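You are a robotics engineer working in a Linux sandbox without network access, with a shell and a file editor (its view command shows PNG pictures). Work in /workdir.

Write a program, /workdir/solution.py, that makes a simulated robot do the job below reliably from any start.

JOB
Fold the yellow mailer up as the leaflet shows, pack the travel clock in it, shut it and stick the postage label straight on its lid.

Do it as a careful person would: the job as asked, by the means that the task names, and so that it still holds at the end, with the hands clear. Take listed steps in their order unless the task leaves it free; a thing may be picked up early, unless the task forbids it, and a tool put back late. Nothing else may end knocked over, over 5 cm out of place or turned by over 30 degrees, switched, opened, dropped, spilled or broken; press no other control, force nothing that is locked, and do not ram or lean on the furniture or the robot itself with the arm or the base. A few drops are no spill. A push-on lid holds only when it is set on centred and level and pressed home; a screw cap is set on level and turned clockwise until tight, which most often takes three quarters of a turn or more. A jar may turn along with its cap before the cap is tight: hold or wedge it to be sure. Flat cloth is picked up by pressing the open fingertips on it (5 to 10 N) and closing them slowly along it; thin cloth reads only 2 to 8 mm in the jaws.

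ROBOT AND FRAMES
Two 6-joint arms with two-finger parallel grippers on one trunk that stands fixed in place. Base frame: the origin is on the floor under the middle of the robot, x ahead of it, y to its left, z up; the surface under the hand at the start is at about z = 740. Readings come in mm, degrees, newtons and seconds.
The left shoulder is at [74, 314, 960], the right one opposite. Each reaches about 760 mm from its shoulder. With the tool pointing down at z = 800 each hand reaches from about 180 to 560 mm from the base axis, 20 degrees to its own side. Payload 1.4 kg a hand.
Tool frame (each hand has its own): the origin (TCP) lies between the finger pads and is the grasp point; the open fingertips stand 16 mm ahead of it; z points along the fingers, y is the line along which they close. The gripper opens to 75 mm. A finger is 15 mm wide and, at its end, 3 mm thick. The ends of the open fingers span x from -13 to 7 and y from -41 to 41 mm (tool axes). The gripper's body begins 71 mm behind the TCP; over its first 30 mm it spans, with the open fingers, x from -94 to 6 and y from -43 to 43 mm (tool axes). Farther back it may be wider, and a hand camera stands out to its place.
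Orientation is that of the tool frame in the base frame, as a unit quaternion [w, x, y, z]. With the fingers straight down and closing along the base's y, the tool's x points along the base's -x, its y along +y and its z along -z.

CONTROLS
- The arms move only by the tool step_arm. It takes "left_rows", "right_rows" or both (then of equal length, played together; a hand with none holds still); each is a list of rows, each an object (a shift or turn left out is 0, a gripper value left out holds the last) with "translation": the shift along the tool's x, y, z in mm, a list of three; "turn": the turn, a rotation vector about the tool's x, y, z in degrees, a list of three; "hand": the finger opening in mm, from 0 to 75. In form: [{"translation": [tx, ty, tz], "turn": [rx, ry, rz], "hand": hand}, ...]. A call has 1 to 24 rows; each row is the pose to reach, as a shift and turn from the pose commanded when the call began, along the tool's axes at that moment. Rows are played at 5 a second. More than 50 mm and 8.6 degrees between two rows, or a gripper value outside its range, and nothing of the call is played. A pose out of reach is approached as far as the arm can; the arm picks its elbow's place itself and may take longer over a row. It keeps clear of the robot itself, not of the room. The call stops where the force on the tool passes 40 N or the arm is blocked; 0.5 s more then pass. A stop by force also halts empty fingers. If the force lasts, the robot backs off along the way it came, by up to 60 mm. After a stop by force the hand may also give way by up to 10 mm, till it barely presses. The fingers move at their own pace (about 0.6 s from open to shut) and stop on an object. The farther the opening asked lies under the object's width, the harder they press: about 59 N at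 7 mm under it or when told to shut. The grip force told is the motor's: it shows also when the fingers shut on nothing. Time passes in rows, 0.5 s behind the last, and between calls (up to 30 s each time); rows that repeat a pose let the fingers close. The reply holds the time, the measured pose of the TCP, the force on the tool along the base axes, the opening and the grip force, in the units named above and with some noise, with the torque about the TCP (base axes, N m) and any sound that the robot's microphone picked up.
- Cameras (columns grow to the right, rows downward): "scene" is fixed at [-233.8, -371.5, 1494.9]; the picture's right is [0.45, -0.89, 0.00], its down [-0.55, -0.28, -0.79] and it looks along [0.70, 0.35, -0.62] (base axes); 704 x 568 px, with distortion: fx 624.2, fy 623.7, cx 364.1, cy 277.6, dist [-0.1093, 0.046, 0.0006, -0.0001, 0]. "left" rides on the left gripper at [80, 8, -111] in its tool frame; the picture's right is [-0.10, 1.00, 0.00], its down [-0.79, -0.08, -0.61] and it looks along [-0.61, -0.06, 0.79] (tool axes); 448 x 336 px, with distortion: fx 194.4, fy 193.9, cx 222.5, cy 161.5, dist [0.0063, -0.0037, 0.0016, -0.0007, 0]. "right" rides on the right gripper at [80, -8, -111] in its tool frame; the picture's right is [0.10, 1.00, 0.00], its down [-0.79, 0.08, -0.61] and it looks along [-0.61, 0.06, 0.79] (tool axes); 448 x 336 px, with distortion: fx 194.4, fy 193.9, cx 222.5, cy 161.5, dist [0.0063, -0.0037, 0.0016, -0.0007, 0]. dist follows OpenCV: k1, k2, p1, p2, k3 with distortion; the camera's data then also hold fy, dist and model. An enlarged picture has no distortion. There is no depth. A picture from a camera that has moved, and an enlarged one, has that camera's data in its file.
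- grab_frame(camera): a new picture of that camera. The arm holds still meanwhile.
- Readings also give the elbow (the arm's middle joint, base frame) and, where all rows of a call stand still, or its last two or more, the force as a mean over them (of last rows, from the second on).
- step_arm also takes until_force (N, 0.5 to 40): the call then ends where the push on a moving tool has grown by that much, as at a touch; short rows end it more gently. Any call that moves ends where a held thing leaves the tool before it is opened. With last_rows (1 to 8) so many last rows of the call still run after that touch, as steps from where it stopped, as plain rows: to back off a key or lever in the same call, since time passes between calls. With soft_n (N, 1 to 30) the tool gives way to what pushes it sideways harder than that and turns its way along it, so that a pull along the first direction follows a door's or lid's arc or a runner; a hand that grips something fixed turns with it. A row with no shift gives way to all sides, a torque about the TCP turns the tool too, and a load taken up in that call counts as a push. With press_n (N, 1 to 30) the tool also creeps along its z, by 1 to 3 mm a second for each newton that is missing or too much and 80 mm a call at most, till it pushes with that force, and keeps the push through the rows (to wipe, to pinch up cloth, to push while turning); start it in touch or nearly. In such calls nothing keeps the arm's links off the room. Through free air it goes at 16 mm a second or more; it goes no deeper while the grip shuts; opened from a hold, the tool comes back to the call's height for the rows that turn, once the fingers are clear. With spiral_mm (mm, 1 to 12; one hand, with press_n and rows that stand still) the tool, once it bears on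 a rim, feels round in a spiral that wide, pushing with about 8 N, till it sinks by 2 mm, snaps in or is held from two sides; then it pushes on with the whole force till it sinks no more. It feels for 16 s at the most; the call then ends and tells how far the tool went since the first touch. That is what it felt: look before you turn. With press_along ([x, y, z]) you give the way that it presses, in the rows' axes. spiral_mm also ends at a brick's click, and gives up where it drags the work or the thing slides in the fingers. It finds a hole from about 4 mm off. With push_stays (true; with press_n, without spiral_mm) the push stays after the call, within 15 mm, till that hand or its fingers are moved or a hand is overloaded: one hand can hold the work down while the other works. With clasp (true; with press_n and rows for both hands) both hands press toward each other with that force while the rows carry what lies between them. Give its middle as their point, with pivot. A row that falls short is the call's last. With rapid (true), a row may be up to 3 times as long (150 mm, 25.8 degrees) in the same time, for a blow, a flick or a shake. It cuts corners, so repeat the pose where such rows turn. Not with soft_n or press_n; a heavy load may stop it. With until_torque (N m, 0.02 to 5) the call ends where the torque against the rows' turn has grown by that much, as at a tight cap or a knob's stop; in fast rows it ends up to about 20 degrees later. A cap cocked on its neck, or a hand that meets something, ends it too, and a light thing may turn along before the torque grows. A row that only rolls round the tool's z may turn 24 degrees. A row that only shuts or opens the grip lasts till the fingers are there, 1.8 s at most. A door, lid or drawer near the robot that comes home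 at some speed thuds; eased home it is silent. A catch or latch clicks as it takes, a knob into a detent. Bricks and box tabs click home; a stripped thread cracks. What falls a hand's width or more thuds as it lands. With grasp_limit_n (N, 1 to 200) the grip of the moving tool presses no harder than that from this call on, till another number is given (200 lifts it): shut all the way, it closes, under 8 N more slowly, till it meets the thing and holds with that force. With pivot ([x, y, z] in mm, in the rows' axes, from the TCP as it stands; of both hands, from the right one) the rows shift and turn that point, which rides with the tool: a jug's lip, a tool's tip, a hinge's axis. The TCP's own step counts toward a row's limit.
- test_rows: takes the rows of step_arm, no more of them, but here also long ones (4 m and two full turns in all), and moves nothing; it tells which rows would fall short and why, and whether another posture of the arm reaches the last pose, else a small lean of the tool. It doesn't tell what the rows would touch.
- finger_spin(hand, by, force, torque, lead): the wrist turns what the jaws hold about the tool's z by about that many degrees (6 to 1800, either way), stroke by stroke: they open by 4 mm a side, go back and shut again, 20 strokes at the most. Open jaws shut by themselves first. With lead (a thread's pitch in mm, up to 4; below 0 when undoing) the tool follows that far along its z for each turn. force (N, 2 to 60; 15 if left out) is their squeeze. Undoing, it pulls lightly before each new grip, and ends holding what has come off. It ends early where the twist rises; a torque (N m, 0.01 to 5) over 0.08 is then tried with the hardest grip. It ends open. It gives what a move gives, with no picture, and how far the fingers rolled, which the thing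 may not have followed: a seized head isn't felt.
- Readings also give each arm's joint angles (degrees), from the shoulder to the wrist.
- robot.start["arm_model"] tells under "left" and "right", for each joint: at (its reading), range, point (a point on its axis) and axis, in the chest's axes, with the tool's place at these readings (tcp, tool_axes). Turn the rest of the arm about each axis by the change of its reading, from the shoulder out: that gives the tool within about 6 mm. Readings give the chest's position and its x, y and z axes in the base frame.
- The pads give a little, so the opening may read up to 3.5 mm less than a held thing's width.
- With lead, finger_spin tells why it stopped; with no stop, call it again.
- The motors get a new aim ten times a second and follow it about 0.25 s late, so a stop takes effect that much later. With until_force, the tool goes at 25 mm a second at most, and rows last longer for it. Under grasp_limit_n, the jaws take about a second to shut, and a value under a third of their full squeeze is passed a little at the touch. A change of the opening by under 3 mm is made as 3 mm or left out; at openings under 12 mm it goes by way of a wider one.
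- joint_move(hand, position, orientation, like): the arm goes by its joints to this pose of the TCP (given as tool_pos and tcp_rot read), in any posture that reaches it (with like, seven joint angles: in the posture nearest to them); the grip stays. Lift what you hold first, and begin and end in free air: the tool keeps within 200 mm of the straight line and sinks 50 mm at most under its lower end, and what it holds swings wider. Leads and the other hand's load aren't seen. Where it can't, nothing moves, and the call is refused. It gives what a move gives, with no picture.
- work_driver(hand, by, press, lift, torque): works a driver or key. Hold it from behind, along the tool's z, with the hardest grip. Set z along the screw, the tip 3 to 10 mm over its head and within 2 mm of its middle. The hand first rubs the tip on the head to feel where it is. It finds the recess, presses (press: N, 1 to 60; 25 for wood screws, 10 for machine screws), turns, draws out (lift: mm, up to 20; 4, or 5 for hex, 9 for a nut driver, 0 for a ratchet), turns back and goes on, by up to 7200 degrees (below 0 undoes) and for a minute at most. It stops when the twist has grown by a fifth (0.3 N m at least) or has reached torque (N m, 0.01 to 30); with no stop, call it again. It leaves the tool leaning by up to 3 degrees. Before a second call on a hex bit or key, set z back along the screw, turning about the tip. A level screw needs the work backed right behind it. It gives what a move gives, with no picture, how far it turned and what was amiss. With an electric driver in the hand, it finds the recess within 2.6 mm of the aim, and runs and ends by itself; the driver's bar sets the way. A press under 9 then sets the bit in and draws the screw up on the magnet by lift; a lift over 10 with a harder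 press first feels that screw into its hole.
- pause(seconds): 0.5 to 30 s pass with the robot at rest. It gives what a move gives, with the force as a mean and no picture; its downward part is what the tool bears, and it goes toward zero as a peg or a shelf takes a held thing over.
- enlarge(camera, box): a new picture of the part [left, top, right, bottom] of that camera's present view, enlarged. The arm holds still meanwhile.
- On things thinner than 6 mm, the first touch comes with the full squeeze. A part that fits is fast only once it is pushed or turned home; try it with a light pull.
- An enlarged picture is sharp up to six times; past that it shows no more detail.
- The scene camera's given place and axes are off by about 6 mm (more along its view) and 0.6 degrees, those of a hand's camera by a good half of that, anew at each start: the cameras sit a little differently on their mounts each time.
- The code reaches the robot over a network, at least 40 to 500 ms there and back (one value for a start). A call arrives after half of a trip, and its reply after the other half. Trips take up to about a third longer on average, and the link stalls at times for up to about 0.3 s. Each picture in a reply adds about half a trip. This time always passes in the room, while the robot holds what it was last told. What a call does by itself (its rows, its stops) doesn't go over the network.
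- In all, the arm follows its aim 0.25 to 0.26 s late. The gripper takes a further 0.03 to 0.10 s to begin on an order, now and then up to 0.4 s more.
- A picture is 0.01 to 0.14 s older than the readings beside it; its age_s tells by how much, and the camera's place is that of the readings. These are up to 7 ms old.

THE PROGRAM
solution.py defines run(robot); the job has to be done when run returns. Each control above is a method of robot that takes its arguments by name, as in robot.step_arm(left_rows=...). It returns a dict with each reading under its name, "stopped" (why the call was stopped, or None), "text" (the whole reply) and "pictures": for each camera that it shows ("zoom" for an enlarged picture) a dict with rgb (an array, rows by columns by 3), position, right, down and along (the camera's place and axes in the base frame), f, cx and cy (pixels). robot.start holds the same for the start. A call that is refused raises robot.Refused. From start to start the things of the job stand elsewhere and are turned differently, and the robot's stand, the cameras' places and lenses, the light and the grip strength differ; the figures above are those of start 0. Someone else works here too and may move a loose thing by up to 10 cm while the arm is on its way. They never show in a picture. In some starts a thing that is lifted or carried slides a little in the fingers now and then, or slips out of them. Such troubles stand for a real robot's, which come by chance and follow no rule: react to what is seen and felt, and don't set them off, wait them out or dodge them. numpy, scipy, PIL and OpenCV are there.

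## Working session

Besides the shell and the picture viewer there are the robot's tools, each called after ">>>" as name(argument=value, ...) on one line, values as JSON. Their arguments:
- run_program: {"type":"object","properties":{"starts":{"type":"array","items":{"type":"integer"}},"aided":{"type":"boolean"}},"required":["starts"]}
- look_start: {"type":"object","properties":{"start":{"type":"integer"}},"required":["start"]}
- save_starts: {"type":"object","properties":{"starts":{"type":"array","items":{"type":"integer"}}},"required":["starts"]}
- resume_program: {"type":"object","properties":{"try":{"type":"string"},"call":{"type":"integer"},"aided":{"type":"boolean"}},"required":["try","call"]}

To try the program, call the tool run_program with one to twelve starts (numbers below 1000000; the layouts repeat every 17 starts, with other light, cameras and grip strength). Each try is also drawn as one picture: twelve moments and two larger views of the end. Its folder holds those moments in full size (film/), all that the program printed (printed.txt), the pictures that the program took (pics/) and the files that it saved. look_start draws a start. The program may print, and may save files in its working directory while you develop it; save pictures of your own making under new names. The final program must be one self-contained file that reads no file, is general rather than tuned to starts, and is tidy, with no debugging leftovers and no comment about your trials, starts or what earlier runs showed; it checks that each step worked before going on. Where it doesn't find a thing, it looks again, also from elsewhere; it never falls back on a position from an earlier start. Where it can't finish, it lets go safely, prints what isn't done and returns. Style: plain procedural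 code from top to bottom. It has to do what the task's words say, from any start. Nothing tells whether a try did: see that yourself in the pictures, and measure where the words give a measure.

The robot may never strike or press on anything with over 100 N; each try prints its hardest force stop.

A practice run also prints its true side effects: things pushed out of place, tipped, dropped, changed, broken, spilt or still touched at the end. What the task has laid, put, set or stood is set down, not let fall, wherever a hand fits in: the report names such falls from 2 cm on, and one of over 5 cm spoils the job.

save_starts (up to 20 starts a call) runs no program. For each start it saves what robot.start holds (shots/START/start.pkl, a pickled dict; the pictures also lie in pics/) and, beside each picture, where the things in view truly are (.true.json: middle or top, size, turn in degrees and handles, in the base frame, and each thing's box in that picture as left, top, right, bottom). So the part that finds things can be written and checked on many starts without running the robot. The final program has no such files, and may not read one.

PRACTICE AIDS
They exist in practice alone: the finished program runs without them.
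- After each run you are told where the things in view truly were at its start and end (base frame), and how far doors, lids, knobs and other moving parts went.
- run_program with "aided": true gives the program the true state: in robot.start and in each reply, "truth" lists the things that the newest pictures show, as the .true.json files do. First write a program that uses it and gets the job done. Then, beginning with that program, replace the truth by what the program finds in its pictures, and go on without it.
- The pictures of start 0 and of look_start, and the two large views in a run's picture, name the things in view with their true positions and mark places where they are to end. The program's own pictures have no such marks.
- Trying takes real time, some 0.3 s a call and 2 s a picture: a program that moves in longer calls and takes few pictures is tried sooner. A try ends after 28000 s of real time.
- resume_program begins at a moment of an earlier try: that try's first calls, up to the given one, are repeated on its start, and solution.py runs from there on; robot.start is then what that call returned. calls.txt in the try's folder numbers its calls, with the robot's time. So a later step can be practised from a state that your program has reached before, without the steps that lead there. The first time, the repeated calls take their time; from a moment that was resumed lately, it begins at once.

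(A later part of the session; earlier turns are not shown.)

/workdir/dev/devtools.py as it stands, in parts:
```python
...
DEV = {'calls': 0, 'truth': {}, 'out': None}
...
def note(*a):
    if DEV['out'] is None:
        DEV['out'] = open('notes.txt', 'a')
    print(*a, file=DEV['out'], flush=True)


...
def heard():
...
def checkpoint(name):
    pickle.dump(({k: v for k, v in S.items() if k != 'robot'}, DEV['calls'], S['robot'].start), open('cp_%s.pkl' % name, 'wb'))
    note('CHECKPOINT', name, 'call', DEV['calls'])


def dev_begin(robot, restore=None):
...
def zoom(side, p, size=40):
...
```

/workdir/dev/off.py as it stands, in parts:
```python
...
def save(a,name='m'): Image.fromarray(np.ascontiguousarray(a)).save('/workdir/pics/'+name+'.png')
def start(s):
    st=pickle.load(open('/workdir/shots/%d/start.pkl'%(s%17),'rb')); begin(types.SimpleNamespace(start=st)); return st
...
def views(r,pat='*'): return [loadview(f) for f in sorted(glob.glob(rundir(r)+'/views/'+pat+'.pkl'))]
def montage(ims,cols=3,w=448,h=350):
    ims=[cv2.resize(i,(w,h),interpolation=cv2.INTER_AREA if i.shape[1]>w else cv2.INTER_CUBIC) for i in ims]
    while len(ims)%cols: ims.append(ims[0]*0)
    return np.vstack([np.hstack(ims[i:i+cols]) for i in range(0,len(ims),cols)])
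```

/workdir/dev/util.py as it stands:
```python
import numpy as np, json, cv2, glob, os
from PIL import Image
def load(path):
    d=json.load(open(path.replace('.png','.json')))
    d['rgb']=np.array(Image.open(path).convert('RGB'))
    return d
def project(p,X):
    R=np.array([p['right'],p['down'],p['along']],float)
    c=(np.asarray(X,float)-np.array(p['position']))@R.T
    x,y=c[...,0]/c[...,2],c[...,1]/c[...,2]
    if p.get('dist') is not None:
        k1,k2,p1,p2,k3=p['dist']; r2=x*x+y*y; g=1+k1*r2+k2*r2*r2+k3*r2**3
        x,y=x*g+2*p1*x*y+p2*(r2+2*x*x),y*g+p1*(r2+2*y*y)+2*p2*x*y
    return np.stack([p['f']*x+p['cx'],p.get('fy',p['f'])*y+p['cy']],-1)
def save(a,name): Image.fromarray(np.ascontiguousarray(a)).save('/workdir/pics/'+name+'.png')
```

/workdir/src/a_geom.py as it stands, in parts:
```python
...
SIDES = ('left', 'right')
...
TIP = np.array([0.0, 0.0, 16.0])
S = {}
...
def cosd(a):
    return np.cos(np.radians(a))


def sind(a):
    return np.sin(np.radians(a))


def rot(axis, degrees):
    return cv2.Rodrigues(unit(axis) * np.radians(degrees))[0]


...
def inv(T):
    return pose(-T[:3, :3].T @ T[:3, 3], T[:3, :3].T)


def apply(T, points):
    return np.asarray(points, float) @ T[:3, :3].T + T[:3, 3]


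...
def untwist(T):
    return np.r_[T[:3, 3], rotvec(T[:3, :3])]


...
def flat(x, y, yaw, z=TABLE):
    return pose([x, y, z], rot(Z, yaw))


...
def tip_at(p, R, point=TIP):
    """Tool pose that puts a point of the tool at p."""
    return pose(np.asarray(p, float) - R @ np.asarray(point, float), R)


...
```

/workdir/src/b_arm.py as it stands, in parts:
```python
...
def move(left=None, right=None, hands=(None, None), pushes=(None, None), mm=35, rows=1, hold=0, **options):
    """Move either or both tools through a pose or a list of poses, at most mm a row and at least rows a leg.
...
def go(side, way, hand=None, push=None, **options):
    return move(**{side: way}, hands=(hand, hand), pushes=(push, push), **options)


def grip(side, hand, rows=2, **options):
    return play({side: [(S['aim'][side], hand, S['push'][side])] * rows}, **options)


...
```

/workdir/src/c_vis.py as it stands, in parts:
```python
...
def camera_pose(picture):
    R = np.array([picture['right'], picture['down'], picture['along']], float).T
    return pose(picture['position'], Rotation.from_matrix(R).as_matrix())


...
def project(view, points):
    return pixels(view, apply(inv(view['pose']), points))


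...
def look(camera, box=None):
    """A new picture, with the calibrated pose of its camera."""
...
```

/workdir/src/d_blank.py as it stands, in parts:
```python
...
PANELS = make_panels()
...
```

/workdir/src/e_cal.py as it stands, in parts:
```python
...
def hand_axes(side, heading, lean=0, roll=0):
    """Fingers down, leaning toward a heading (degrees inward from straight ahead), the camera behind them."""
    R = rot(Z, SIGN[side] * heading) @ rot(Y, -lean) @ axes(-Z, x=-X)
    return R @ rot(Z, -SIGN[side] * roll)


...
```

```bash
cd /workdir && ./nt && ./show - all
```

```text
runs/016_start8
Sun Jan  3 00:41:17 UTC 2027
#44 t60 L(-65.8 -1.5 6.9) e(-0.8 -1.5 -1.1) f(1.3 0.4 -2) o75.1 R(198.5 -30.9 9.8) e(1.9 -2.0 0.1) f(-1.0 -0.6 -3) o29.6  M 394 2 741 y-104 t0 | 
#45 t62 L(-66.8 -3.1 0.8) e(-1.8 -3.1 -2.2) f(-0.1 -0.3 -11) o75.1 R(197.3 -31.7 -0.1) e(0.8 -2.8 1.1) f(-1.1 -0.5 -4) o29.6  | 
#46 t64 R(190.4 -30.0 0.5) e(-1.2 -1.1 1.7) f(-4.6 0.4 1) o30.2  | 
#47 t65 R(189.4 -29.3 14.0) e(-2.1 -0.4 1.3) f(-3.8 1.0 3) o29.9  | ro=5 rt=3 ri=3
#49 t67 R(187.7 -27.7 9.4) e(-2.6 -0.7 0.1) f(-2.9 -1.8 4) o30.2  | ro=5 rt=4 ri=4
#51 t69 R(184.6 -32.4 11.7) e(-4.1 -0.4 1.9) f(-4.2 0.2 0) o30.2  | ro=6 rt=6 ri=5
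#53 t71 R(182.3 -32.5 18.3) e(-1.5 -0.5 -0.6) f(-1.3 -0.5 0) o29.9  | ro=10 rt=6 ri=5
#55 t72 R(176.5 -32.3 31.6) e(6.5 -4.3 -3.4) f(-0.9 0.8 1) o29.9  | ro=14 rt=9 ri=8
#56 t73 R(158.6 -29.1 34.6) e(8.6 -1.1 -5.4) f(-1.7 -0.0 2) o29.9  | ro=15 rt=22 ri=14
#57 t74 R(132.5 -27.7 39.1) e(7.5 0.3 -5.9) f(-2.4 -0.2 -0) o29.9  | ro=39 rt=13 ri=5
#58 t76 R(111.6 -28.3 39.3) e(6.6 -0.3 -5.7) f(-2.3 -0.2 0) o29.9  | ro=60 rt=8 ri=3
#59 t77 R(96.7 -28.2 38.9) e(6.7 -0.2 -3.1) f(-3.8 -0.1 -2) o29.9  | ro=79 rt=5 ri=1
#61 t79 R(204.6 -35.1 21.0) e(-0.4 -2.1 1.0) f(0.2 -0.1 -0) o29.6  | ro=19 rt=5 ri=1
#62 t81 R(206.0 -37.2 20.2) e(1.0 -4.2 0.2) f(0.0 -0.0 0) o0.0  | ro=27 rt=4
#64 t91  | ro=27 rt=4
CHECKPOINT a call 64
```

View /workdir/pics/m.png

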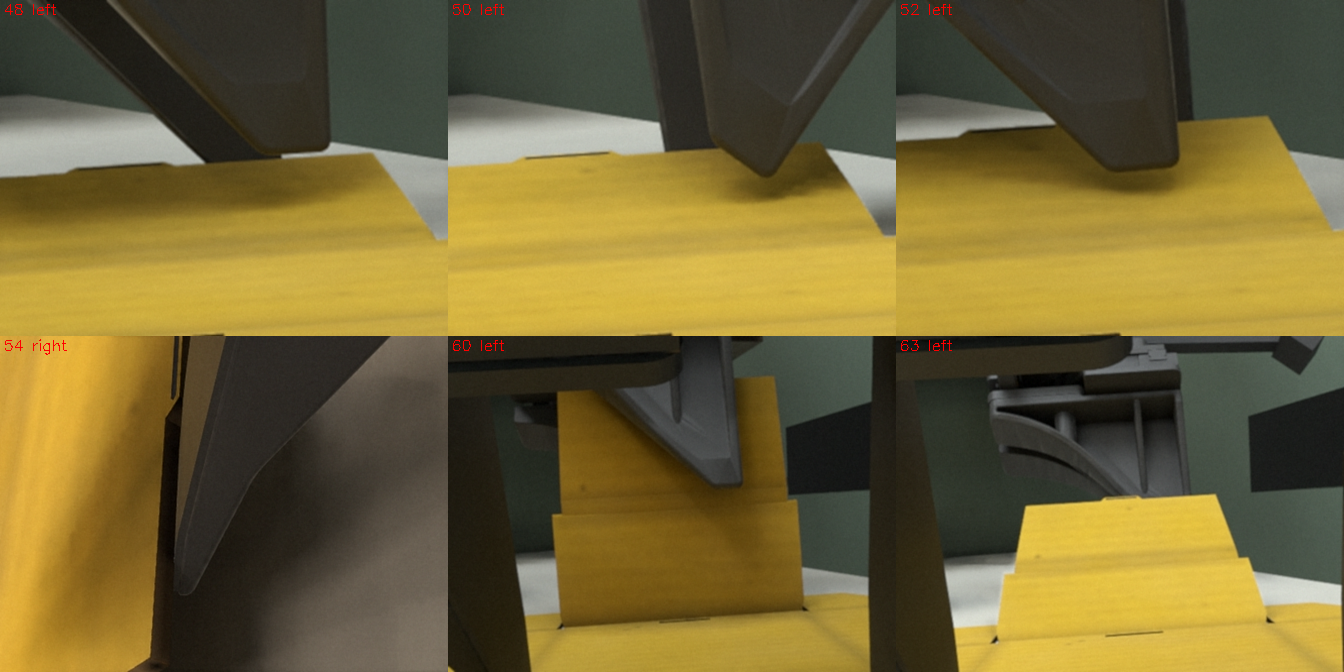

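```bash
cd /workdir && cat > dev/x.py <<'E'
def at(side,p,heading=90,lean=0,roll=0,point=TIP,tilt=0):
    return S['M']@tip_at(p,rot(Y,tilt)@rot(Z,90)@hand_axes(side,heading,lean,roll),point)
def run(robot):
    dev_begin(robot,('016_start8','a'))
    DEV['strict']=1
    R=lambda p,t=45: at('right',p,0,0,0,TIP,t)
    go('right',R([150,-10,15]))
    for a in (65,90,110,135,160):
        go('right',[R([88+40*cosd(b)+3*sind(b),-10,1.5+40*sind(b)-3*cosd(b)]) for b in range(30,a+1,5)],mm=8)
        if a==110: S['reply']=S['robot'].pause(seconds=10); heard()
        go('right',[R([88+42*cosd(b)+3*sind(b),-10,1.5+42*sind(b)-3*cosd(b)]) for b in range(a,max(a-70,20),-10)],mm=8,hold=3)
    zoom('left',[100,0,50],100)
    go('right',[R([130,-10,45])])
    S['reply']=S['robot'].pause(seconds=20); heard()
    checkpoint('a')
E
./mk
```

```text
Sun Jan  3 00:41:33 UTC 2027
```

>>> resume_program(try="016_start8", call=64, aided=true)

```text
start 8: the program ran to its end; ended at 159 s after 16 calls; force stops 0; side effects: lp mailer is still touched; picture: runs/017_start8/film.png
truly, at the start (base frame, mm): yellow mailer middle [394.0, 2.0, 741.0], turned -104.0 degrees; travel clock middle [454.0, 381.0, 752.0], turned -168.0 degrees; yellow mailer inside top [398.0, 1.0, 743.0], turned -104.0 degrees; postage label middle [493.0, -245.0, 815.0], turned -107.0 degrees; yellow mailer right inner wall middle [353.0, -159.0, 741.0], turned to 0.0 degrees (shut 90.0, open 0.0); yellow mailer right wall top middle [360.0, -134.0, 741.0], turned to 0.0 degrees (shut 90.0, open 0.0); yellow mailer right front ear middle [296.0, -84.0, 741.0], turned to -0.0 degrees (shut 90.0, open 0.0); yellow mailer right outer wall middle [367.0, -107.0, 741.0], turned to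 -0.0 degrees (shut 90.0, open 0.0); yellow mailer right back ear middle [440.0, -120.0, 741.0], turned to 0.0 degrees (shut 90.0, open 0.0); yellow mailer front wall middle [321.0, 20.0, 741.0], turned to 0.0 degrees (shut 90.0, open 0.0); yellow mailer back wall middle [467.0, -17.0, 741.0], turned to -0.0 degrees (shut 90.0, open 0.0); yellow mailer right lid wing middle [517.0, -126.0, 741.0], turned to 0.0 degrees (shut 90.0, open 0.0); label feeder middle [532.0, -257.0, 777.0], turned -107.0 degrees; yellow mailer lid middle [539.0, -35.0, 741.0], turned to -0.0 degrees (shut 90.0, open 0.0); yellow mailer left front ear middle [348.0, 124.0, 741.0], turned to -0.0 degrees (shut 90.0, open 0.0); yellow mailer left outer wall middle [422.0, 111.0, 741.0], turned to -0.0 degrees (shut 90.0, open 0.0)
truly, at the end (base frame, mm): yellow mailer middle [394.0, 3.0, 741.0], turned -104.0 degrees; travel clock middle [454.0, 381.0, 752.0], turned -168.0 degrees; yellow mailer inside top [398.0, 2.0, 743.0], turned -104.0 degrees; postage label middle [493.0, -245.0, 815.0], turned -107.0 degrees; yellow mailer right wall top middle [370.0, -93.0, 792.0], turned to 7.9 degrees (shut 90.0, open 0.0); yellow mailer left outer wall middle [422.0, 112.0, 742.0], turned to 0.0 degrees (shut 90.0, open 0.0); yellow mailer right inner wall middle [370.0, -94.0, 818.0], turned to 3.3 degrees (shut 90.0, open 0.0); yellow mailer right outer wall middle [372.0, -88.0, 765.0], turned to 77.4 degrees (shut 90.0, open 0.0); yellow mailer left wall top middle [429.0, 138.0, 742.0], turned to -0.0 degrees (shut 90.0, open 0.0); yellow mailer left front ear middle [349.0, 125.0, 742.0], turned to 0.0 degrees (shut 90.0, open 0.0); yellow mailer left back ear middle [493.0, 88.0, 742.0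], turned to 0.0 degrees (shut 90.0, open 0.0); yellow mailer right front ear middle [296.0, -83.0, 742.0], turned to 0.0 degrees (shut 90.0, open 0.0); yellow mailer left inner wall middle [435.0, 164.0, 742.0], turned to -0.0 degrees (shut 90.0, open 0.0); yellow mailer front wall middle [322.0, 21.0, 742.0], turned to 0.0 degrees (shut 90.0, open 0.0); yellow mailer back wall middle [468.0, -16.0, 741.0], turned to 0.0 degrees (shut 90.0, open 0.0); yellow mailer right back ear middle [440.0, -119.0, 742.0], turned to 0.0 degrees (shut 90.0, open 0.0)
truly, parts that move: yellow mailer right inner wall turns from 90 (shut) to 0 (open) degrees: 0 at the start, 0 to 13.6 on the way, 3.3 at the end; yellow mailer right wall top turns from 90 (shut) to 0 (open) degrees: 0 at the start, 0 to 21.5 on the way, 7.9 at the end; yellow mailer right front ear turns from 90 (shut) to 0 (open) degrees: -0 at the start, -0 to -0 on the way, 0 at the end; yellow mailer right outer wall turns from 90 (shut) to 0 (open) degrees: -0 at the start, -0 to 141.4 on the way, 77.4 at the end; yellow mailer right back ear turns from 90 (shut) to 0 (open) degrees: 0 at the start, 0 to 0 on the way, 0 at the end; yellow mailer front wall turns from 90 (shut) to 0 (open) degrees: 0 at the start, 0 to 0 on the way, 0 at the end; yellow mailer back wall turns from 90 (shut) to 0 (open) degrees: -0 at the start, -0 to -0 on the way, 0 at the end; yellow mailer right lid wing turns from 90 (shut) to 0 (open) degrees: 0 at the start, 0 to 0 on the way, 0 at the end
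```

```bash
cd /workdir && ./nt && ./show - all
```

```text
runs/017_start8
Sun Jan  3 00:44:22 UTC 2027
#65 t92 L(-62.7 -3.2 6.1) e(-1.8 -3.2 -2.1) f(-0.1 -0.3 -11) o75.1 R(148.7 -5.9 14.0) e(-1.3 4.1 -1.0) f(-1.4 0.1 -0) o0.0  M 394 2 741 y-104 t0 | ro=33 rt=6 ri=1
#66 t95 R(110.0 -7.9 33.0) e(2.4 2.1 -3.5) f(0.2 -0.1 1) o0.0  | ro=60 rt=8 ri=3
#67 t97 R(130.0 -12.1 14.3) e(2.6 -2.1 -2.2) f(-1.0 -0.1 -0) o0.0  | ro=42 rt=8 ri=3
#68 t100 R(94.8 -8.3 39.0) e(3.8 1.7 -2.5) f(-2.7 -0.2 -1) o0.0  | ro=85 rt=8 ri=3
#69 t103 R(127.6 -11.9 17.9) e(1.7 -1.9 -2.0) f(-0.1 -0.3 0) o0.0  | ro=44 rt=8 ri=3
#70 t107 R(79.1 -8.6 37.5) e(1.9 1.4 -2.6) f(-2.9 0.2 -1) o0.0  | ro=109 rt=8 ri=3
#71 t118  | ro=109 rt=8 ri=3
#72 t120 R(118.3 -11.7 30.1) e(1.1 -1.7 -1.6) f(-0.6 0.0 0) o0.0  | ro=63 rt=8 ri=3
#73 t125 R(63.0 -8.4 31.0) e(1.2 1.6 -0.9) f(-3.1 -0.1 -2) o0.0  | ro=135 rt=8 ri=3
#74 t128 R(103.4 -11.2 40.4) e(1.7 -1.2 -0.9) f(1.1 -0.1 1) o0.0  | ro=76 rt=8 ri=3
#75 t132 R(77.3 -8.2 39.2) e(25.8 1.8 21.2) f(-1.9 -0.1 -1) o0.0  | ro=111 rt=8 ri=3
#76 t135 R(58.5 -8.5 27.2) e(7.1 1.5 9.2) f(-12.3 -0.4 -9) o0.0  M 394 3 741 y-104 t0 | ro=141 rt=8 ri=3
#77 t138 R(85.4 -11.2 41.4) e(1.8 -1.2 -2.0) f(1.6 0.2 2) o0.0  | ro=100 rt=8 ri=3
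#79 t139 R(130.6 -11.7 45.3) e(0.6 -1.7 0.3) f(1.1 0.1 1) o0.0  | ro=77 rt=8 ri=3
#80 t159  | ro=77 rt=8 ri=3
CHECKPOINT a call 80
```

```bash
cd /workdir && cat > dev/x.py <<'E'
def at(side,p,heading=90,lean=0,roll=0,point=TIP,tilt=0):
    return S['M']@tip_at(p,rot(Y,tilt)@rot(Z,90)@hand_axes(side,heading,lean,roll),point)
def run(robot):
    dev_begin(robot,('016_start8','a'))
    DEV['strict']=1
    R=lambda p,t=45: at('right',p,0,0,0,TIP,t)
    A=lambda b: R([88+40*cosd(b)+3*sind(b),-10,1.5+40*sind(b)-3*cosd(b)])
    go('right',[R([150,-10,15]),A(30),A(45)])
    for wait in (0,0,10,30):
        go('right',[A(b) for b in (60,80,100,120,140)],mm=15)
        if wait: S['reply']=S['robot'].pause(seconds=wait); heard()
        go('right',[A(b) for b in (120,100,80,60)],mm=15,hold=2)
    checkpoint('a')
E
./mk
```

```text
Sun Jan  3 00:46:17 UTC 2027
```

>>> resume_program(try="016_start8", call=64, aided=true)

```text
start 8: the program ran to its end; ended at 147 s after 11 calls; force stops 0; side effects: lp mailer is still touched; picture: runs/018_start8/film.png
truly, at the start (base frame, mm): yellow mailer middle [394.0, 2.0, 741.0], turned -104.0 degrees; travel clock middle [454.0, 381.0, 752.0], turned -168.0 degrees; yellow mailer inside top [398.0, 1.0, 743.0], turned -104.0 degrees; postage label middle [493.0, -245.0, 815.0], turned -107.0 degrees; yellow mailer right inner wall middle [353.0, -159.0, 741.0], turned to 0.0 degrees (shut 90.0, open 0.0); yellow mailer right wall top middle [360.0, -134.0, 741.0], turned to 0.0 degrees (shut 90.0, open 0.0); yellow mailer right front ear middle [296.0, -84.0, 741.0], turned to -0.0 degrees (shut 90.0, open 0.0); yellow mailer right outer wall middle [367.0, -107.0, 741.0], turned to -0.0 degrees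 (shut 90.0, open 0.0); yellow mailer right back ear middle [440.0, -120.0, 741.0], turned to 0.0 degrees (shut 90.0, open 0.0); yellow mailer front wall middle [321.0, 20.0, 741.0], turned to 0.0 degrees (shut 90.0, open 0.0); yellow mailer back wall middle [467.0, -17.0, 741.0], turned to -0.0 degrees (shut 90.0, open 0.0); yellow mailer right lid wing middle [517.0, -126.0, 741.0], turned to 0.0 degrees (shut 90.0, open 0.0); label feeder middle [532.0, -257.0, 777.0], turned -107.0 degrees; yellow mailer lid middle [539.0, -35.0, 741.0], turned to -0.0 degrees (shut 90.0, open 0.0); yellow mailer left front ear middle [348.0, 124.0, 741.0], turned to -0.0 degrees (shut 90.0, open 0.0); yellow mailer left outer wall middle [422.0, 111.0, 741.0], turned to -0.0 degrees (shut 90.0, open 0.0)
truly, at the end (base frame, mm): yellow mailer middle [394.0, 2.0, 741.0], turned -104.0 degrees; travel clock middle [454.0, 381.0, 752.0], turned -168.0 degrees; yellow mailer inside top [398.0, 1.0, 743.0], turned -104.0 degrees; postage label middle [493.0, -245.0, 815.0], turned -107.0 degrees; yellow mailer right wall top middle [371.0, -90.0, 793.0], turned to 7.8 degrees (shut 90.0, open 0.0); yellow mailer right outer wall middle [372.0, -87.0, 765.0], turned to 82.2 degrees (shut 90.0, open 0.0); yellow mailer left outer wall middle [422.0, 111.0, 742.0], turned to 0.0 degrees (shut 90.0, open 0.0); yellow mailer right inner wall middle [371.0, -88.0, 819.0], turned to 3.2 degrees (shut 90.0, open 0.0); yellow mailer left wall top middle [429.0, 138.0, 742.0], turned to -0.0 degrees (shut 90.0, open 0.0); yellow mailer right front ear middle [296.0, -83.0, 742.0], turned to -0.0 degrees (shut 90.0, open 0.0); yellow mailer left front ear middle [349.0, 124.0, 741.0], turned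 to 0.0 degrees (shut 90.0, open 0.0); yellow mailer left back ear middle [492.0, 88.0, 741.0], turned to 0.0 degrees (shut 90.0, open 0.0); yellow mailer right back ear middle [440.0, -120.0, 742.0], turned to 0.0 degrees (shut 90.0, open 0.0); yellow mailer left inner wall middle [435.0, 164.0, 742.0], turned to -0.0 degrees (shut 90.0, open 0.0); yellow mailer front wall middle [321.0, 21.0, 741.0], turned to 0.0 degrees (shut 90.0, open 0.0); yellow mailer back wall middle [468.0, -16.0, 741.0], turned to 0.0 degrees (shut 90.0, open 0.0)
truly, parts that move: yellow mailer right inner wall turns from 90 (shut) to 0 (open) degrees: 0 at the start, 0 to 3.3 on the way, 3.2 at the end; yellow mailer right wall top turns from 90 (shut) to 0 (open) degrees: 0 at the start, 0 to 8.2 on the way, 7.8 at the end; yellow mailer right front ear turns from 90 (shut) to 0 (open) degrees: -0 at the start, -0 to -0 on the way, -0 at the end; yellow mailer right outer wall turns from 90 (shut) to 0 (open) degrees: -0 at the start, -0 to 139.1 on the way, 82.2 at the end; yellow mailer right back ear turns from 90 (shut) to 0 (open) degrees: 0 at the start, 0 to 0 on the way, 0 at the end; yellow mailer front wall turns from 90 (shut) to 0 (open) degrees: 0 at the start, 0 to 0 on the way, 0 at the end; yellow mailer back wall turns from 90 (shut) to 0 (open) degrees: -0 at the start, -0 to -0 on the way, 0 at the end; yellow mailer right lid wing turns from 90 (shut) to 0 (open) degrees: 0 at the start, 0 to 0 on the way, 0 at the end
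```

```bash
cd /workdir && ./nt
```

```text
runs/018_start8
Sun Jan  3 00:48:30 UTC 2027
#65 t93 L(-62.6 -3.2 6.1) e(-1.7 -3.2 -2.1) f(-0.1 -0.3 -11) o75.1 R(117.3 -7.0 27.8) e(-1.1 3.0 0.1) f(0.2 0.4 0) o0.0  M 394 2 741 y-104 t0 | ro=51 rt=8 ri=3
#66 t94 R(62.8 -7.8 26.7) e(3.5 2.2 -2.8) f(-3.4 -0.4 -1) o0.0  | ro=139 rt=8 ri=3
#67 t96 R(113.3 -12.5 32.2) e(2.7 -2.5 -2.4) f(0.4 -0.5 -0) o0.0  | ro=69 rt=8 ri=3
#68 t98 R(61.6 -7.8 28.8) e(2.3 2.2 -0.7) f(-3.3 -0.4 -2) o0.0  | ro=138 rt=8 ri=3
#69 t99 R(111.5 -11.4 32.8) e(0.9 -1.4 -1.8) f(0.2 -0.2 0) o0.0  | ro=72 rt=8 ri=3
#70 t101 R(60.5 -7.6 29.7) e(1.2 2.4 0.2) f(-3.6 -0.2 -2) o0.0  | ro=138 rt=8 ri=3
#71 t112  | ro=138 rt=8 ri=3
#72 t113 R(112.4 -11.1 33.0) e(1.8 -1.1 -1.7) f(-0.6 -0.3 -0) o0.0  | ro=82 rt=8 ri=3
#73 t115 R(61.0 -6.7 29.0) e(1.7 3.3 -0.5) f(-3.3 -0.4 -2) o0.0  | ro=139 rt=8 ri=3
#74 t146  | ro=139 rt=8 ri=3
#75 t147 R(112.0 -11.3 34.3) e(1.4 -1.3 -0.4) f(-1.2 -0.3 -1) o0.0  | ro=82 rt=8 ri=3
CHECKPOINT a call 75
```

```bash
cd /workdir && cat > dev/x.py <<'E'
import re
def run(robot):
    dev_begin(robot,('005_start8','cal'))
    S['push']={s:np.zeros(3) for s in SIDES}
    first=True
    for name,heading,lean,tx,ty in (('h90',90,0,0,0),('h90l40',90,40,0,0),('h90t10',90,0,10,0),('h90l38t10',90,38,10,0),('h90t25',90,0,25,0),('h90l30t25',90,30,25,0),('h90t40',90,0,40,0),('h0',0,0,0,0),('h0l20',0,20,0,10),('h0l40',0,40,0,10),('h45l20',45,20,0,0)):
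        out=name
        for y in (0,-90,-190):
            R=rot(Y,-tx)@rot(X,ty)@hand_axes('right',heading,lean)
            rows=[]
            xs=np.arange(400,160,-10)
            for x in xs:
                d=untwist(inv(S['cmd']['right'])@tip_at([x,y,750],R))
                rows.append({'translation':d[:3].tolist(),'turn':d[3:].tolist()})
            t=robot.test_rows(right_rows=rows)['text']
            if first: note(t); first=False
            m=re.search(r'row (\d+)',t)
            out+='  y%d: %s %s'%(y,xs[min(int(m.group(1))-1,23)] if m else '-', 'body' if 'body' in t else '')
        note(out)
E
./mk
```

```text
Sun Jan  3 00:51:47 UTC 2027
```

>>> resume_program(try="005_start8", call=43)

```text
start 8: the program ran to its end; ended at 58 s after 33 calls; force stops 0; side effects: none; picture: runs/019_start8/film.png
truly, at the start (base frame, mm): yellow mailer middle [394.0, 2.0, 741.0], turned -104.0 degrees; travel clock middle [454.0, 381.0, 752.0], turned -168.0 degrees; yellow mailer inside top [398.0, 1.0, 743.0], turned -104.0 degrees; postage label middle [493.0, -245.0, 815.0], turned -107.0 degrees; yellow mailer right inner wall middle [353.0, -159.0, 741.0], turned to 0.0 degrees (shut 90.0, open 0.0); yellow mailer right wall top middle [360.0, -134.0, 741.0], turned to 0.0 degrees (shut 90.0, open 0.0); yellow mailer right front ear middle [296.0, -84.0, 741.0], turned to -0.0 degrees (shut 90.0, open 0.0); yellow mailer right outer wall middle [367.0, -107.0, 741.0], turned to -0.0 degrees (shut 90.0, open 0.0); yellow mailer right back ear middle [440.0, -120.0, 741.0], turned to 0.0 degrees (shut 90.0, open 0.0); yellow mailer front wall middle [321.0, 20.0, 741.0], turned to 0.0 degrees (shut 90.0, open 0.0); yellow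 mailer back wall middle [467.0, -17.0, 741.0], turned to -0.0 degrees (shut 90.0, open 0.0); yellow mailer right lid wing middle [517.0, -126.0, 741.0], turned to 0.0 degrees (shut 90.0, open 0.0); label feeder middle [532.0, -257.0, 777.0], turned -107.0 degrees; yellow mailer lid middle [539.0, -35.0, 741.0], turned to -0.0 degrees (shut 90.0, open 0.0); yellow mailer left front ear middle [348.0, 124.0, 741.0], turned to -0.0 degrees (shut 90.0, open 0.0); yellow mailer left outer wall middle [422.0, 111.0, 741.0], turned to -0.0 degrees (shut 90.0, open 0.0)
truly, at the end (base frame, mm): yellow mailer middle [394.0, 2.0, 741.0], turned -104.0 degrees; travel clock middle [454.0, 381.0, 752.0], turned -168.0 degrees; yellow mailer inside top [398.0, 1.0, 743.0], turned -104.0 degrees; postage label middle [493.0, -245.0, 815.0], turned -107.0 degrees; yellow mailer right inner wall middle [353.0, -159.0, 741.0], turned to 0.0 degrees (shut 90.0, open 0.0); yellow mailer right wall top middle [360.0, -134.0, 741.0], turned to 0.0 degrees (shut 90.0, open 0.0); yellow mailer right front ear middle [296.0, -84.0, 741.0], turned to -0.0 degrees (shut 90.0, open 0.0); yellow mailer right outer wall middle [367.0, -107.0, 741.0], turned to -0.0 degrees (shut 90.0, open 0.0); yellow mailer left front ear middle [348.0, 124.0, 741.0], turned to -0.0 degrees (shut 90.0, open 0.0); yellow mailer right back ear middle [440.0, -120.0, 741.0], turned to 0.0 degrees (shut 90.0, open 0.0); yellow mailer left inner wall middle [435.0, 163.0, 741.0], turned to 0.0 degrees (shut 90.0, open 0.0); yellow mailer left wall top middle [428.0, 138.0, 741.0], turned to -0.0 degrees (shut 90.0, open 0.0); yellow mailer left outer wall middle [422.0, 111.0, 741.0], turned to -0.0 degrees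 (shut 90.0, open 0.0); yellow mailer front wall middle [321.0, 20.0, 741.0], turned to 0.0 degrees (shut 90.0, open 0.0); yellow mailer right lid wing middle [517.0, -126.0, 741.0], turned to 0.0 degrees (shut 90.0, open 0.0); label feeder middle [532.0, -257.0, 777.0], turned -107.0 degrees
truly, parts that move: yellow mailer right inner wall turns from 90 (shut) to 0 (open) degrees: 0 at the start, 0 to 0 on the way, 0 at the end; yellow mailer right wall top turns from 90 (shut) to 0 (open) degrees: 0 at the start, 0 to 0 on the way, 0 at the end; yellow mailer right front ear turns from 90 (shut) to 0 (open) degrees: -0 at the start, -0 to -0 on the way, -0 at the end; yellow mailer right outer wall turns from 90 (shut) to 0 (open) degrees: -0 at the start, -0 to -0 on the way, -0 at the end; yellow mailer right back ear turns from 90 (shut) to 0 (open) degrees: 0 at the start, 0 to 0 on the way, 0 at the end; yellow mailer front wall turns from 90 (shut) to 0 (open) degrees: 0 at the start, 0 to 0 on the way, 0 at the end; yellow mailer back wall turns from 90 (shut) to 0 (open) degrees: -0 at the start, -0 to -0 on the way, -0 at the end; yellow mailer right lid wing turns from 90 (shut) to 0 (open) degrees: 0 at the start, 0 to 0 on the way, 0 at the end
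```

```bash
cd /workdir && ./nt
```

```text
runs/019_start8
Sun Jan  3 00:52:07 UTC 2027
right hand would fall short: row 19, 20, 21, 22, 23, 24 (row 19: the arm would meet the robot's body; short by 8.0 mm and 0.0 degrees; no clear posture reaches the last pose from here)
h90  y0: 220 body  y-90: 220 body  y-190: 220 body
h90l40  y0: 220 body  y-90: 220 body  y-190: 220 body
h90t10  y0: 230 body  y-90: 230 body  y-190: 230 body
h90l38t10  y0: 240 body  y-90: 240 body  y-190: 240 body
h90t25  y0: 250 body  y-90: 250 body  y-190: 250 body
h90l30t25  y0: 260 body  y-90: 260 body  y-190: 260 
h90t40  y0: 280 body  y-90: 280 body  y-190: 280 body
h0  y0: -   y-90: -   y-190: 180 body
h0l20  y0: 300 body  y-90: 300 body  y-190: 300 body
h0l40  y0: 320 body  y-90: 320 body  y-190: 320 body
h45l20  y0: 260 body  y-90: 260 body  y-190: 260 body
```

```bash
cd /workdir && cat dev/rect.py; cat > dev/lay.py <<'E'
from off import *
import json
ims=[]
for s in range(17):
    st=start(s); T={}
    for c in ('scene','left','right'):
        t=json.load(open('/workdir/shots/%d/pics/000_%s.true.json'%(s,c)))
        for x in (t if isinstance(t,list) else t['things']): T[x['name']]=x
    cell=3
    y,x=np.meshgrid(np.arange(560,-460,-cell),np.arange(880,130,-cell))
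    g=np.dstack([x,y,np.full(x.shape,740.)])
    im=np.zeros(x.shape+(3,),np.uint8)
    for c in ('left','right','scene'):
        v=dict(st['pictures'][c]); v['pose']=camera_pose(v)
        q=project(v,g).astype(np.float32)
        w=cv2.remap(v['rgb'],q[...,0],q[...,1],cv2.INTER_LINEAR)
        m=(w.max(2)>75)|(im.max(2)==0); im[m]=w[m]
    px=lambda p:np.int32(np.c_[(560-p[:,1])/cell,(880-p[:,0])/cell])
    o='%d '%s
    for n,col in (('travel clock',(0,0,255)),('label feeder',(255,0,255)),('postage label',(0,255,0)),('yellow mailer',(255,0,0))):
        if n not in T: continue
        t=T[n]; M=flat(*t['centre'][:2],t['yaw']); a,b=np.array(t['size'][:2])/2
        o+=' %s(%d,%d,%d)'%(n.split()[1],*t['centre'][:2],t['yaw'])
        polys=[p[3] for p in PANELS.values()] if 'mailer' in n else [[(-a,-b),(a,-b),(a,b),(-a,b)]]
        for p in polys: cv2.polylines(im,[px(apply(M,np.c_[np.array(p),np.zeros(len(p))]))],True,col,1)
    for X_ in (200,400,600,800): cv2.line(im,(0,(880-X_)//cell),(8,(880-X_)//cell),(255,255,0),1)
    cv2.line(im,(560//cell,240),(560//cell,250),(255,255,0),1)
    cv2.putText(im,str(s),(10,20),0,.6,(255,255,0),2); ims.append(im); print(o)
save(montage(ims,5,340,250))
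E
cd dev && python3 lay.py
```

```text
from util import *
yaw=np.radians(-120); c=np.array([437,10]); U=np.array([np.cos(yaw),np.sin(yaw)]); V=np.array([-U[1],U[0]])
S=4
us=np.arange(-230,190,1/S); vs=np.arange(260,-120,-1/S)
uu,vv=np.meshgrid(us,vs)
X=np.dstack([c[0]+uu*U[0]+vv*V[0],c[1]+uu*U[1]+vv*V[1],np.full_like(uu,743)])
out=np.zeros(uu.shape+(3,),np.uint8)
for i in range(1,6):
    p=load('/workdir/runs/003_start4/pics/%03d_zoom.png'%i)
    m=project(p,X).astype(np.float32)
    im=cv2.remap(p['rgb'],m[...,0],m[...,1],cv2.INTER_CUBIC)
    ok=(m[...,0]>2)&(m[...,1]>2)&(m[...,0]<p['rgb'].shape[1]-3)&(m[...,1]<p['rgb'].shape[0]-3)
    out[ok]=im[ok]
np.save('/workdir/dev/rect.npy',out)
for u in range(-200,201,50):
    cv2.putText(out,str(u),(int((u+210)*S),20),0,0.6,(0,0,255),1); cv2.line(out,(int((u+210)*S),0),(int((u+210)*S),40),(0,0,255))
for v in range(-100,251,50):
    cv2.putText(out,str(v),(0,int((260-v)*S)),0,0.6,(0,0,255),1); cv2.line(out,(0,int((260-v)*S)),(40,int((260-v)*S)),(0,0,255))
save(out,'rect')
0  clock(406,403,-163) feeder(461,-285,-68) label(423,-301,-68) mailer(297,98,-72)
1  clock(441,301,20) label(548,-281,-116) mailer(463,-58,-99)
2  clock(529,404,-66) label(553,-321,-61) mailer(453,-25,-84)
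3  clock(386,424,29) feeder(508,-212,-64) label(471,-230,-64) mailer(422,139,-104)
4  clock(442,261,127) label(559,-329,-101) mailer(437,10,-120)
5  clock(331,342,95) label(385,-232,-67) mailer(317,93,-110)
6  clock(341,452,136) feeder(400,-188,-124) label(366,-165,-124) mailer(282,45,-92)
7  clock(397,360,127) feeder(452,-252,-68) label(414,-267,-68) mailer(334,7,6)
8  clock(454,381,-168) feeder(532,-257,-107) label(493,-245,-107) mailer(394,2,-104)
9  clock(496,345,95) label(583,-326,-109) mailer(428,-49,-89)
10  clock(319,456,26) label(411,-120,-87) mailer(270,215,-96)
11  clock(508,414,157) feeder(577,-252,-106) label(538,-241,-106) mailer(457,163,-62)
12  clock(423,353,50) label(492,-296,-70) mailer(368,-20,-113)
13  clock(356,421,-19) label(390,-255,-78) mailer(302,71,-58)
14  clock(407,409,-33) label(517,-199,-66) mailer(427,30,-95)
15  clock(338,460,149) label(422,-227,-74) mailer(339,125,-121)
16  clock(382,288,-53) feeder(469,-340,-65) label(431,-357,-65) mailer(342,1,-77)
```

View /workdir/pics/m.png

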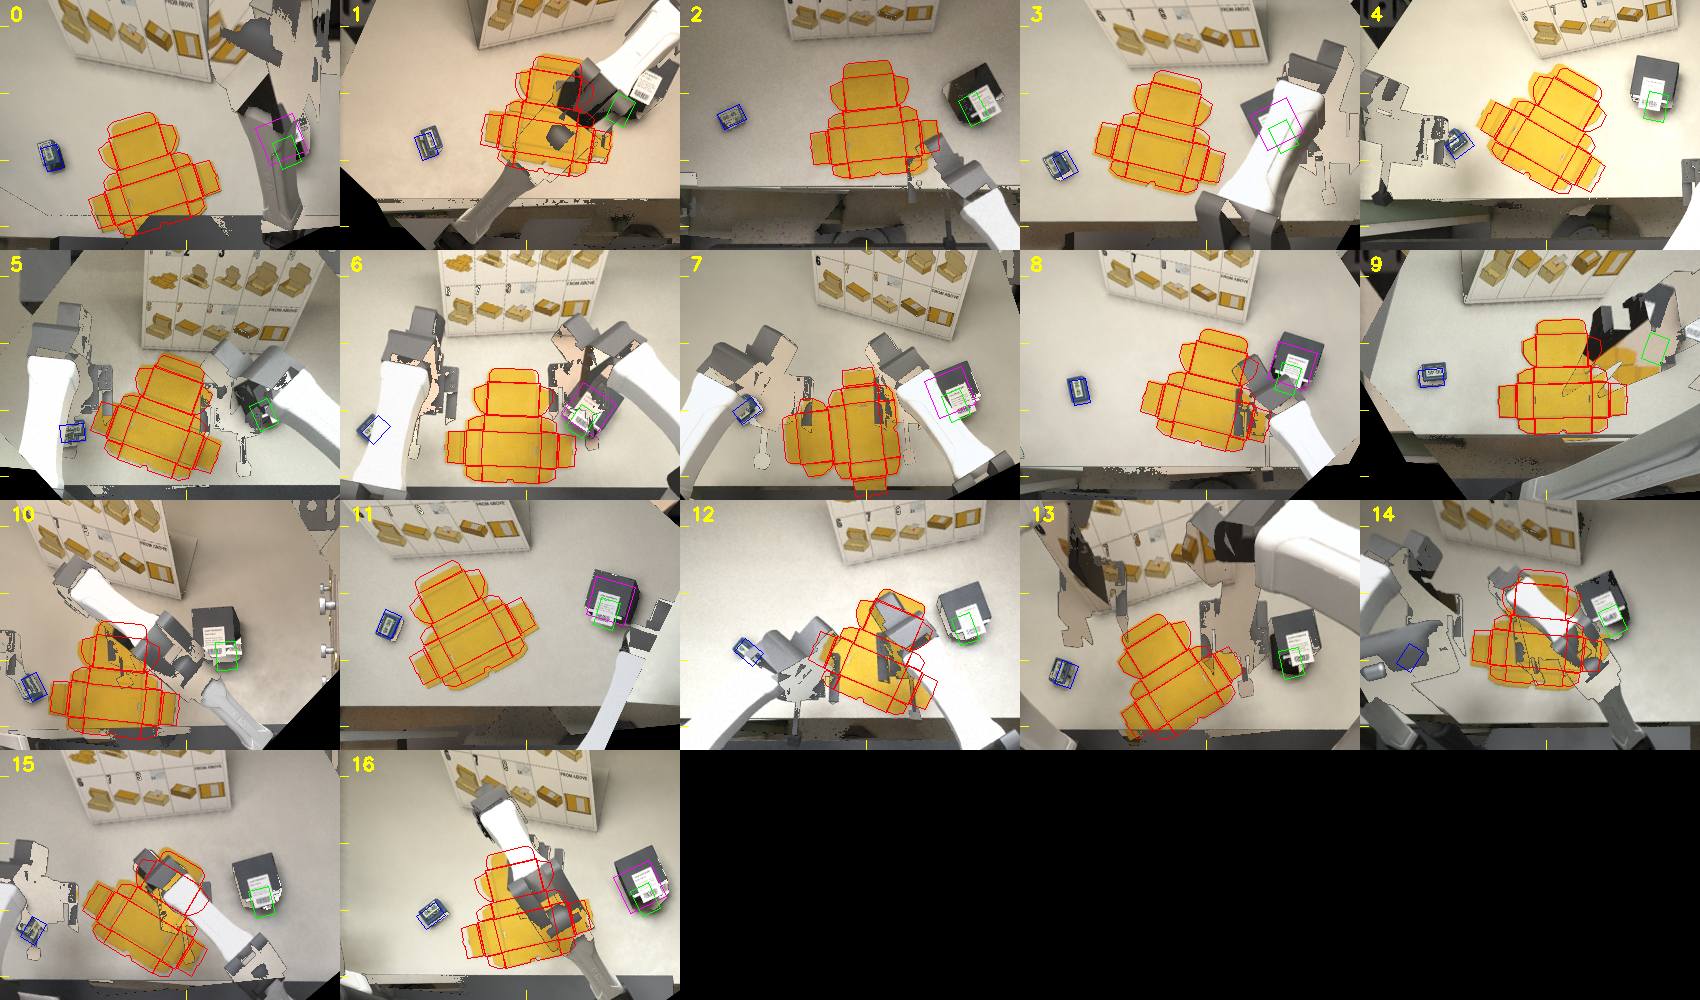

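```bash
cd /workdir && cat > dev/x.py <<'E'
def run(robot):
    dev_begin(robot,('005_start8','cal'))
    S['push']={s:np.zeros(3) for s in SIDES}
    DEV['strict']=1
    P=lambda h,p=(340,-140,800): tip_at(p,hand_axes('right',h,0))
    move(tip_at([350,60,880],hand_axes('left',90,50)),P(0),hands=(75,0))
    look('left',[110,20,340,250])
    go('right',P(90,(350,-170,800)),75); look('left',[110,20,340,250])
    grip('right',0); look('left',[110,20,340,250])
E
./mk
```

```text
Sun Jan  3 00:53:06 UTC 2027
```

>>> resume_program(try="005_start8", call=43)

```text
start 8: the program ran to its end; ended at 64 s after 6 calls; force stops 0; side effects: none; picture: runs/020_start8/film.png
truly, at the start (base frame, mm): yellow mailer middle [394.0, 2.0, 741.0], turned -104.0 degrees; travel clock middle [454.0, 381.0, 752.0], turned -168.0 degrees; yellow mailer inside top [398.0, 1.0, 743.0], turned -104.0 degrees; postage label middle [493.0, -245.0, 815.0], turned -107.0 degrees; yellow mailer right inner wall middle [353.0, -159.0, 741.0], turned to 0.0 degrees (shut 90.0, open 0.0); yellow mailer right wall top middle [360.0, -134.0, 741.0], turned to 0.0 degrees (shut 90.0, open 0.0); yellow mailer right front ear middle [296.0, -84.0, 741.0], turned to -0.0 degrees (shut 90.0, open 0.0); yellow mailer right outer wall middle [367.0, -107.0, 741.0], turned to -0.0 degrees (shut 90.0, open 0.0); yellow mailer right back ear middle [440.0, -120.0, 741.0], turned to 0.0 degrees (shut 90.0, open 0.0); yellow mailer front wall middle [321.0, 20.0, 741.0], turned to 0.0 degrees (shut 90.0, open 0.0); yellow mailer back wall middle [467.0, -17.0, 741.0], turned to -0.0 degrees (shut 90.0, open 0.0); yellow mailer right lid wing middle [517.0, -126.0, 741.0],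 turned to 0.0 degrees (shut 90.0, open 0.0); label feeder middle [532.0, -257.0, 777.0], turned -107.0 degrees; yellow mailer lid middle [539.0, -35.0, 741.0], turned to -0.0 degrees (shut 90.0, open 0.0); yellow mailer left front ear middle [348.0, 124.0, 741.0], turned to -0.0 degrees (shut 90.0, open 0.0); yellow mailer left outer wall middle [422.0, 111.0, 741.0], turned to -0.0 degrees (shut 90.0, open 0.0)
truly, at the end (base frame, mm): yellow mailer middle [394.0, 2.0, 741.0], turned -104.0 degrees; travel clock middle [454.0, 381.0, 752.0], turned -168.0 degrees; yellow mailer inside top [398.0, 1.0, 743.0], turned -104.0 degrees; postage label middle [493.0, -245.0, 815.0], turned -107.0 degrees; yellow mailer right inner wall middle [353.0, -159.0, 741.0], turned to 0.0 degrees (shut 90.0, open 0.0); yellow mailer right wall top middle [360.0, -134.0, 741.0], turned to 0.0 degrees (shut 90.0, open 0.0); yellow mailer right outer wall middle [367.0, -107.0, 741.0], turned to -0.0 degrees (shut 90.0, open 0.0); yellow mailer right back ear middle [440.0, -120.0, 741.0], turned to 0.0 degrees (shut 90.0, open 0.0); yellow mailer right front ear middle [296.0, -84.0, 741.0], turned to -0.0 degrees (shut 90.0, open 0.0); yellow mailer left front ear middle [348.0, 124.0, 741.0], turned to -0.0 degrees (shut 90.0, open 0.0); yellow mailer front wall middle [321.0, 20.0, 741.0], turned to 0.0 degrees (shut 90.0, open 0.0); yellow mailer left outer wall middle [422.0, 111.0, 741.0], turned to -0.0 degrees (shut 90.0, open 0.0); yellow mailer left wall top middle [428.0, 138.0, 741.0], turned to -0.0 degrees (shut 90.0, open 0.0); yellow mailer right lid wing middle [517.0, -126.0, 741.0], turned to 0.0 degrees (shut 90.0, open 0.0); yellow mailer left inner wall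 middle [435.0, 163.0, 741.0], turned to 0.0 degrees (shut 90.0, open 0.0); yellow mailer back wall middle [467.0, -17.0, 741.0], turned to -0.0 degrees (shut 90.0, open 0.0)
truly, parts that move: yellow mailer right inner wall turns from 90 (shut) to 0 (open) degrees: 0 at the start, 0 to 0 on the way, 0 at the end; yellow mailer right wall top turns from 90 (shut) to 0 (open) degrees: 0 at the start, 0 to 0 on the way, 0 at the end; yellow mailer right front ear turns from 90 (shut) to 0 (open) degrees: -0 at the start, -0 to -0 on the way, -0 at the end; yellow mailer right outer wall turns from 90 (shut) to 0 (open) degrees: -0 at the start, -0 to -0 on the way, -0 at the end; yellow mailer right back ear turns from 90 (shut) to 0 (open) degrees: 0 at the start, 0 to 0 on the way, 0 at the end; yellow mailer front wall turns from 90 (shut) to 0 (open) degrees: 0 at the start, 0 to 0 on the way, 0 at the end; yellow mailer back wall turns from 90 (shut) to 0 (open) degrees: -0 at the start, -0 to -0 on the way, -0 at the end; yellow mailer right lid wing turns from 90 (shut) to 0 (open) degrees: 0 at the start, 0 to 0 on the way, 0 at the end
```

```bash
cd /workdir && cat > dev/m3.py <<'E'
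from off import *
ims=[]
for i,v in enumerate(views('-')):
    T=v['tools']['right'][0]
    a,z=np.meshgrid(np.arange(-130,130,.5),np.arange(-250,30,.5))
    P=np.dstack([a,0*a,z]) if i==0 else np.dstack([0*a-44,a,z])
    q=project(v,apply(T,P)).astype(np.float32)
    im=cv2.remap(v['rgb'],q[...,0],q[...,1],cv2.INTER_CUBIC)
    im=np.uint8(255*(im/255.)**.55)
    for k in range(-120,130,20):
        cv2.line(im,((k+130)*2,0),((k+130)*2,8),(255,0,0)); cv2.putText(im,str(k),((k+120)*2,20),0,.35,(255,0,0))
        for j in range(-240,30,20): cv2.circle(im,((k+130)*2,(j+250)*2),1,(255,0,0),-1)
    for j in range(-240,30,20): cv2.putText(im,str(j),(0,(j+250)*2),0,.35,(255,0,0))
    ims.append(im)
save(np.hstack(ims))
E
cd dev; python3 m3.py
```

```text
(no output)
```

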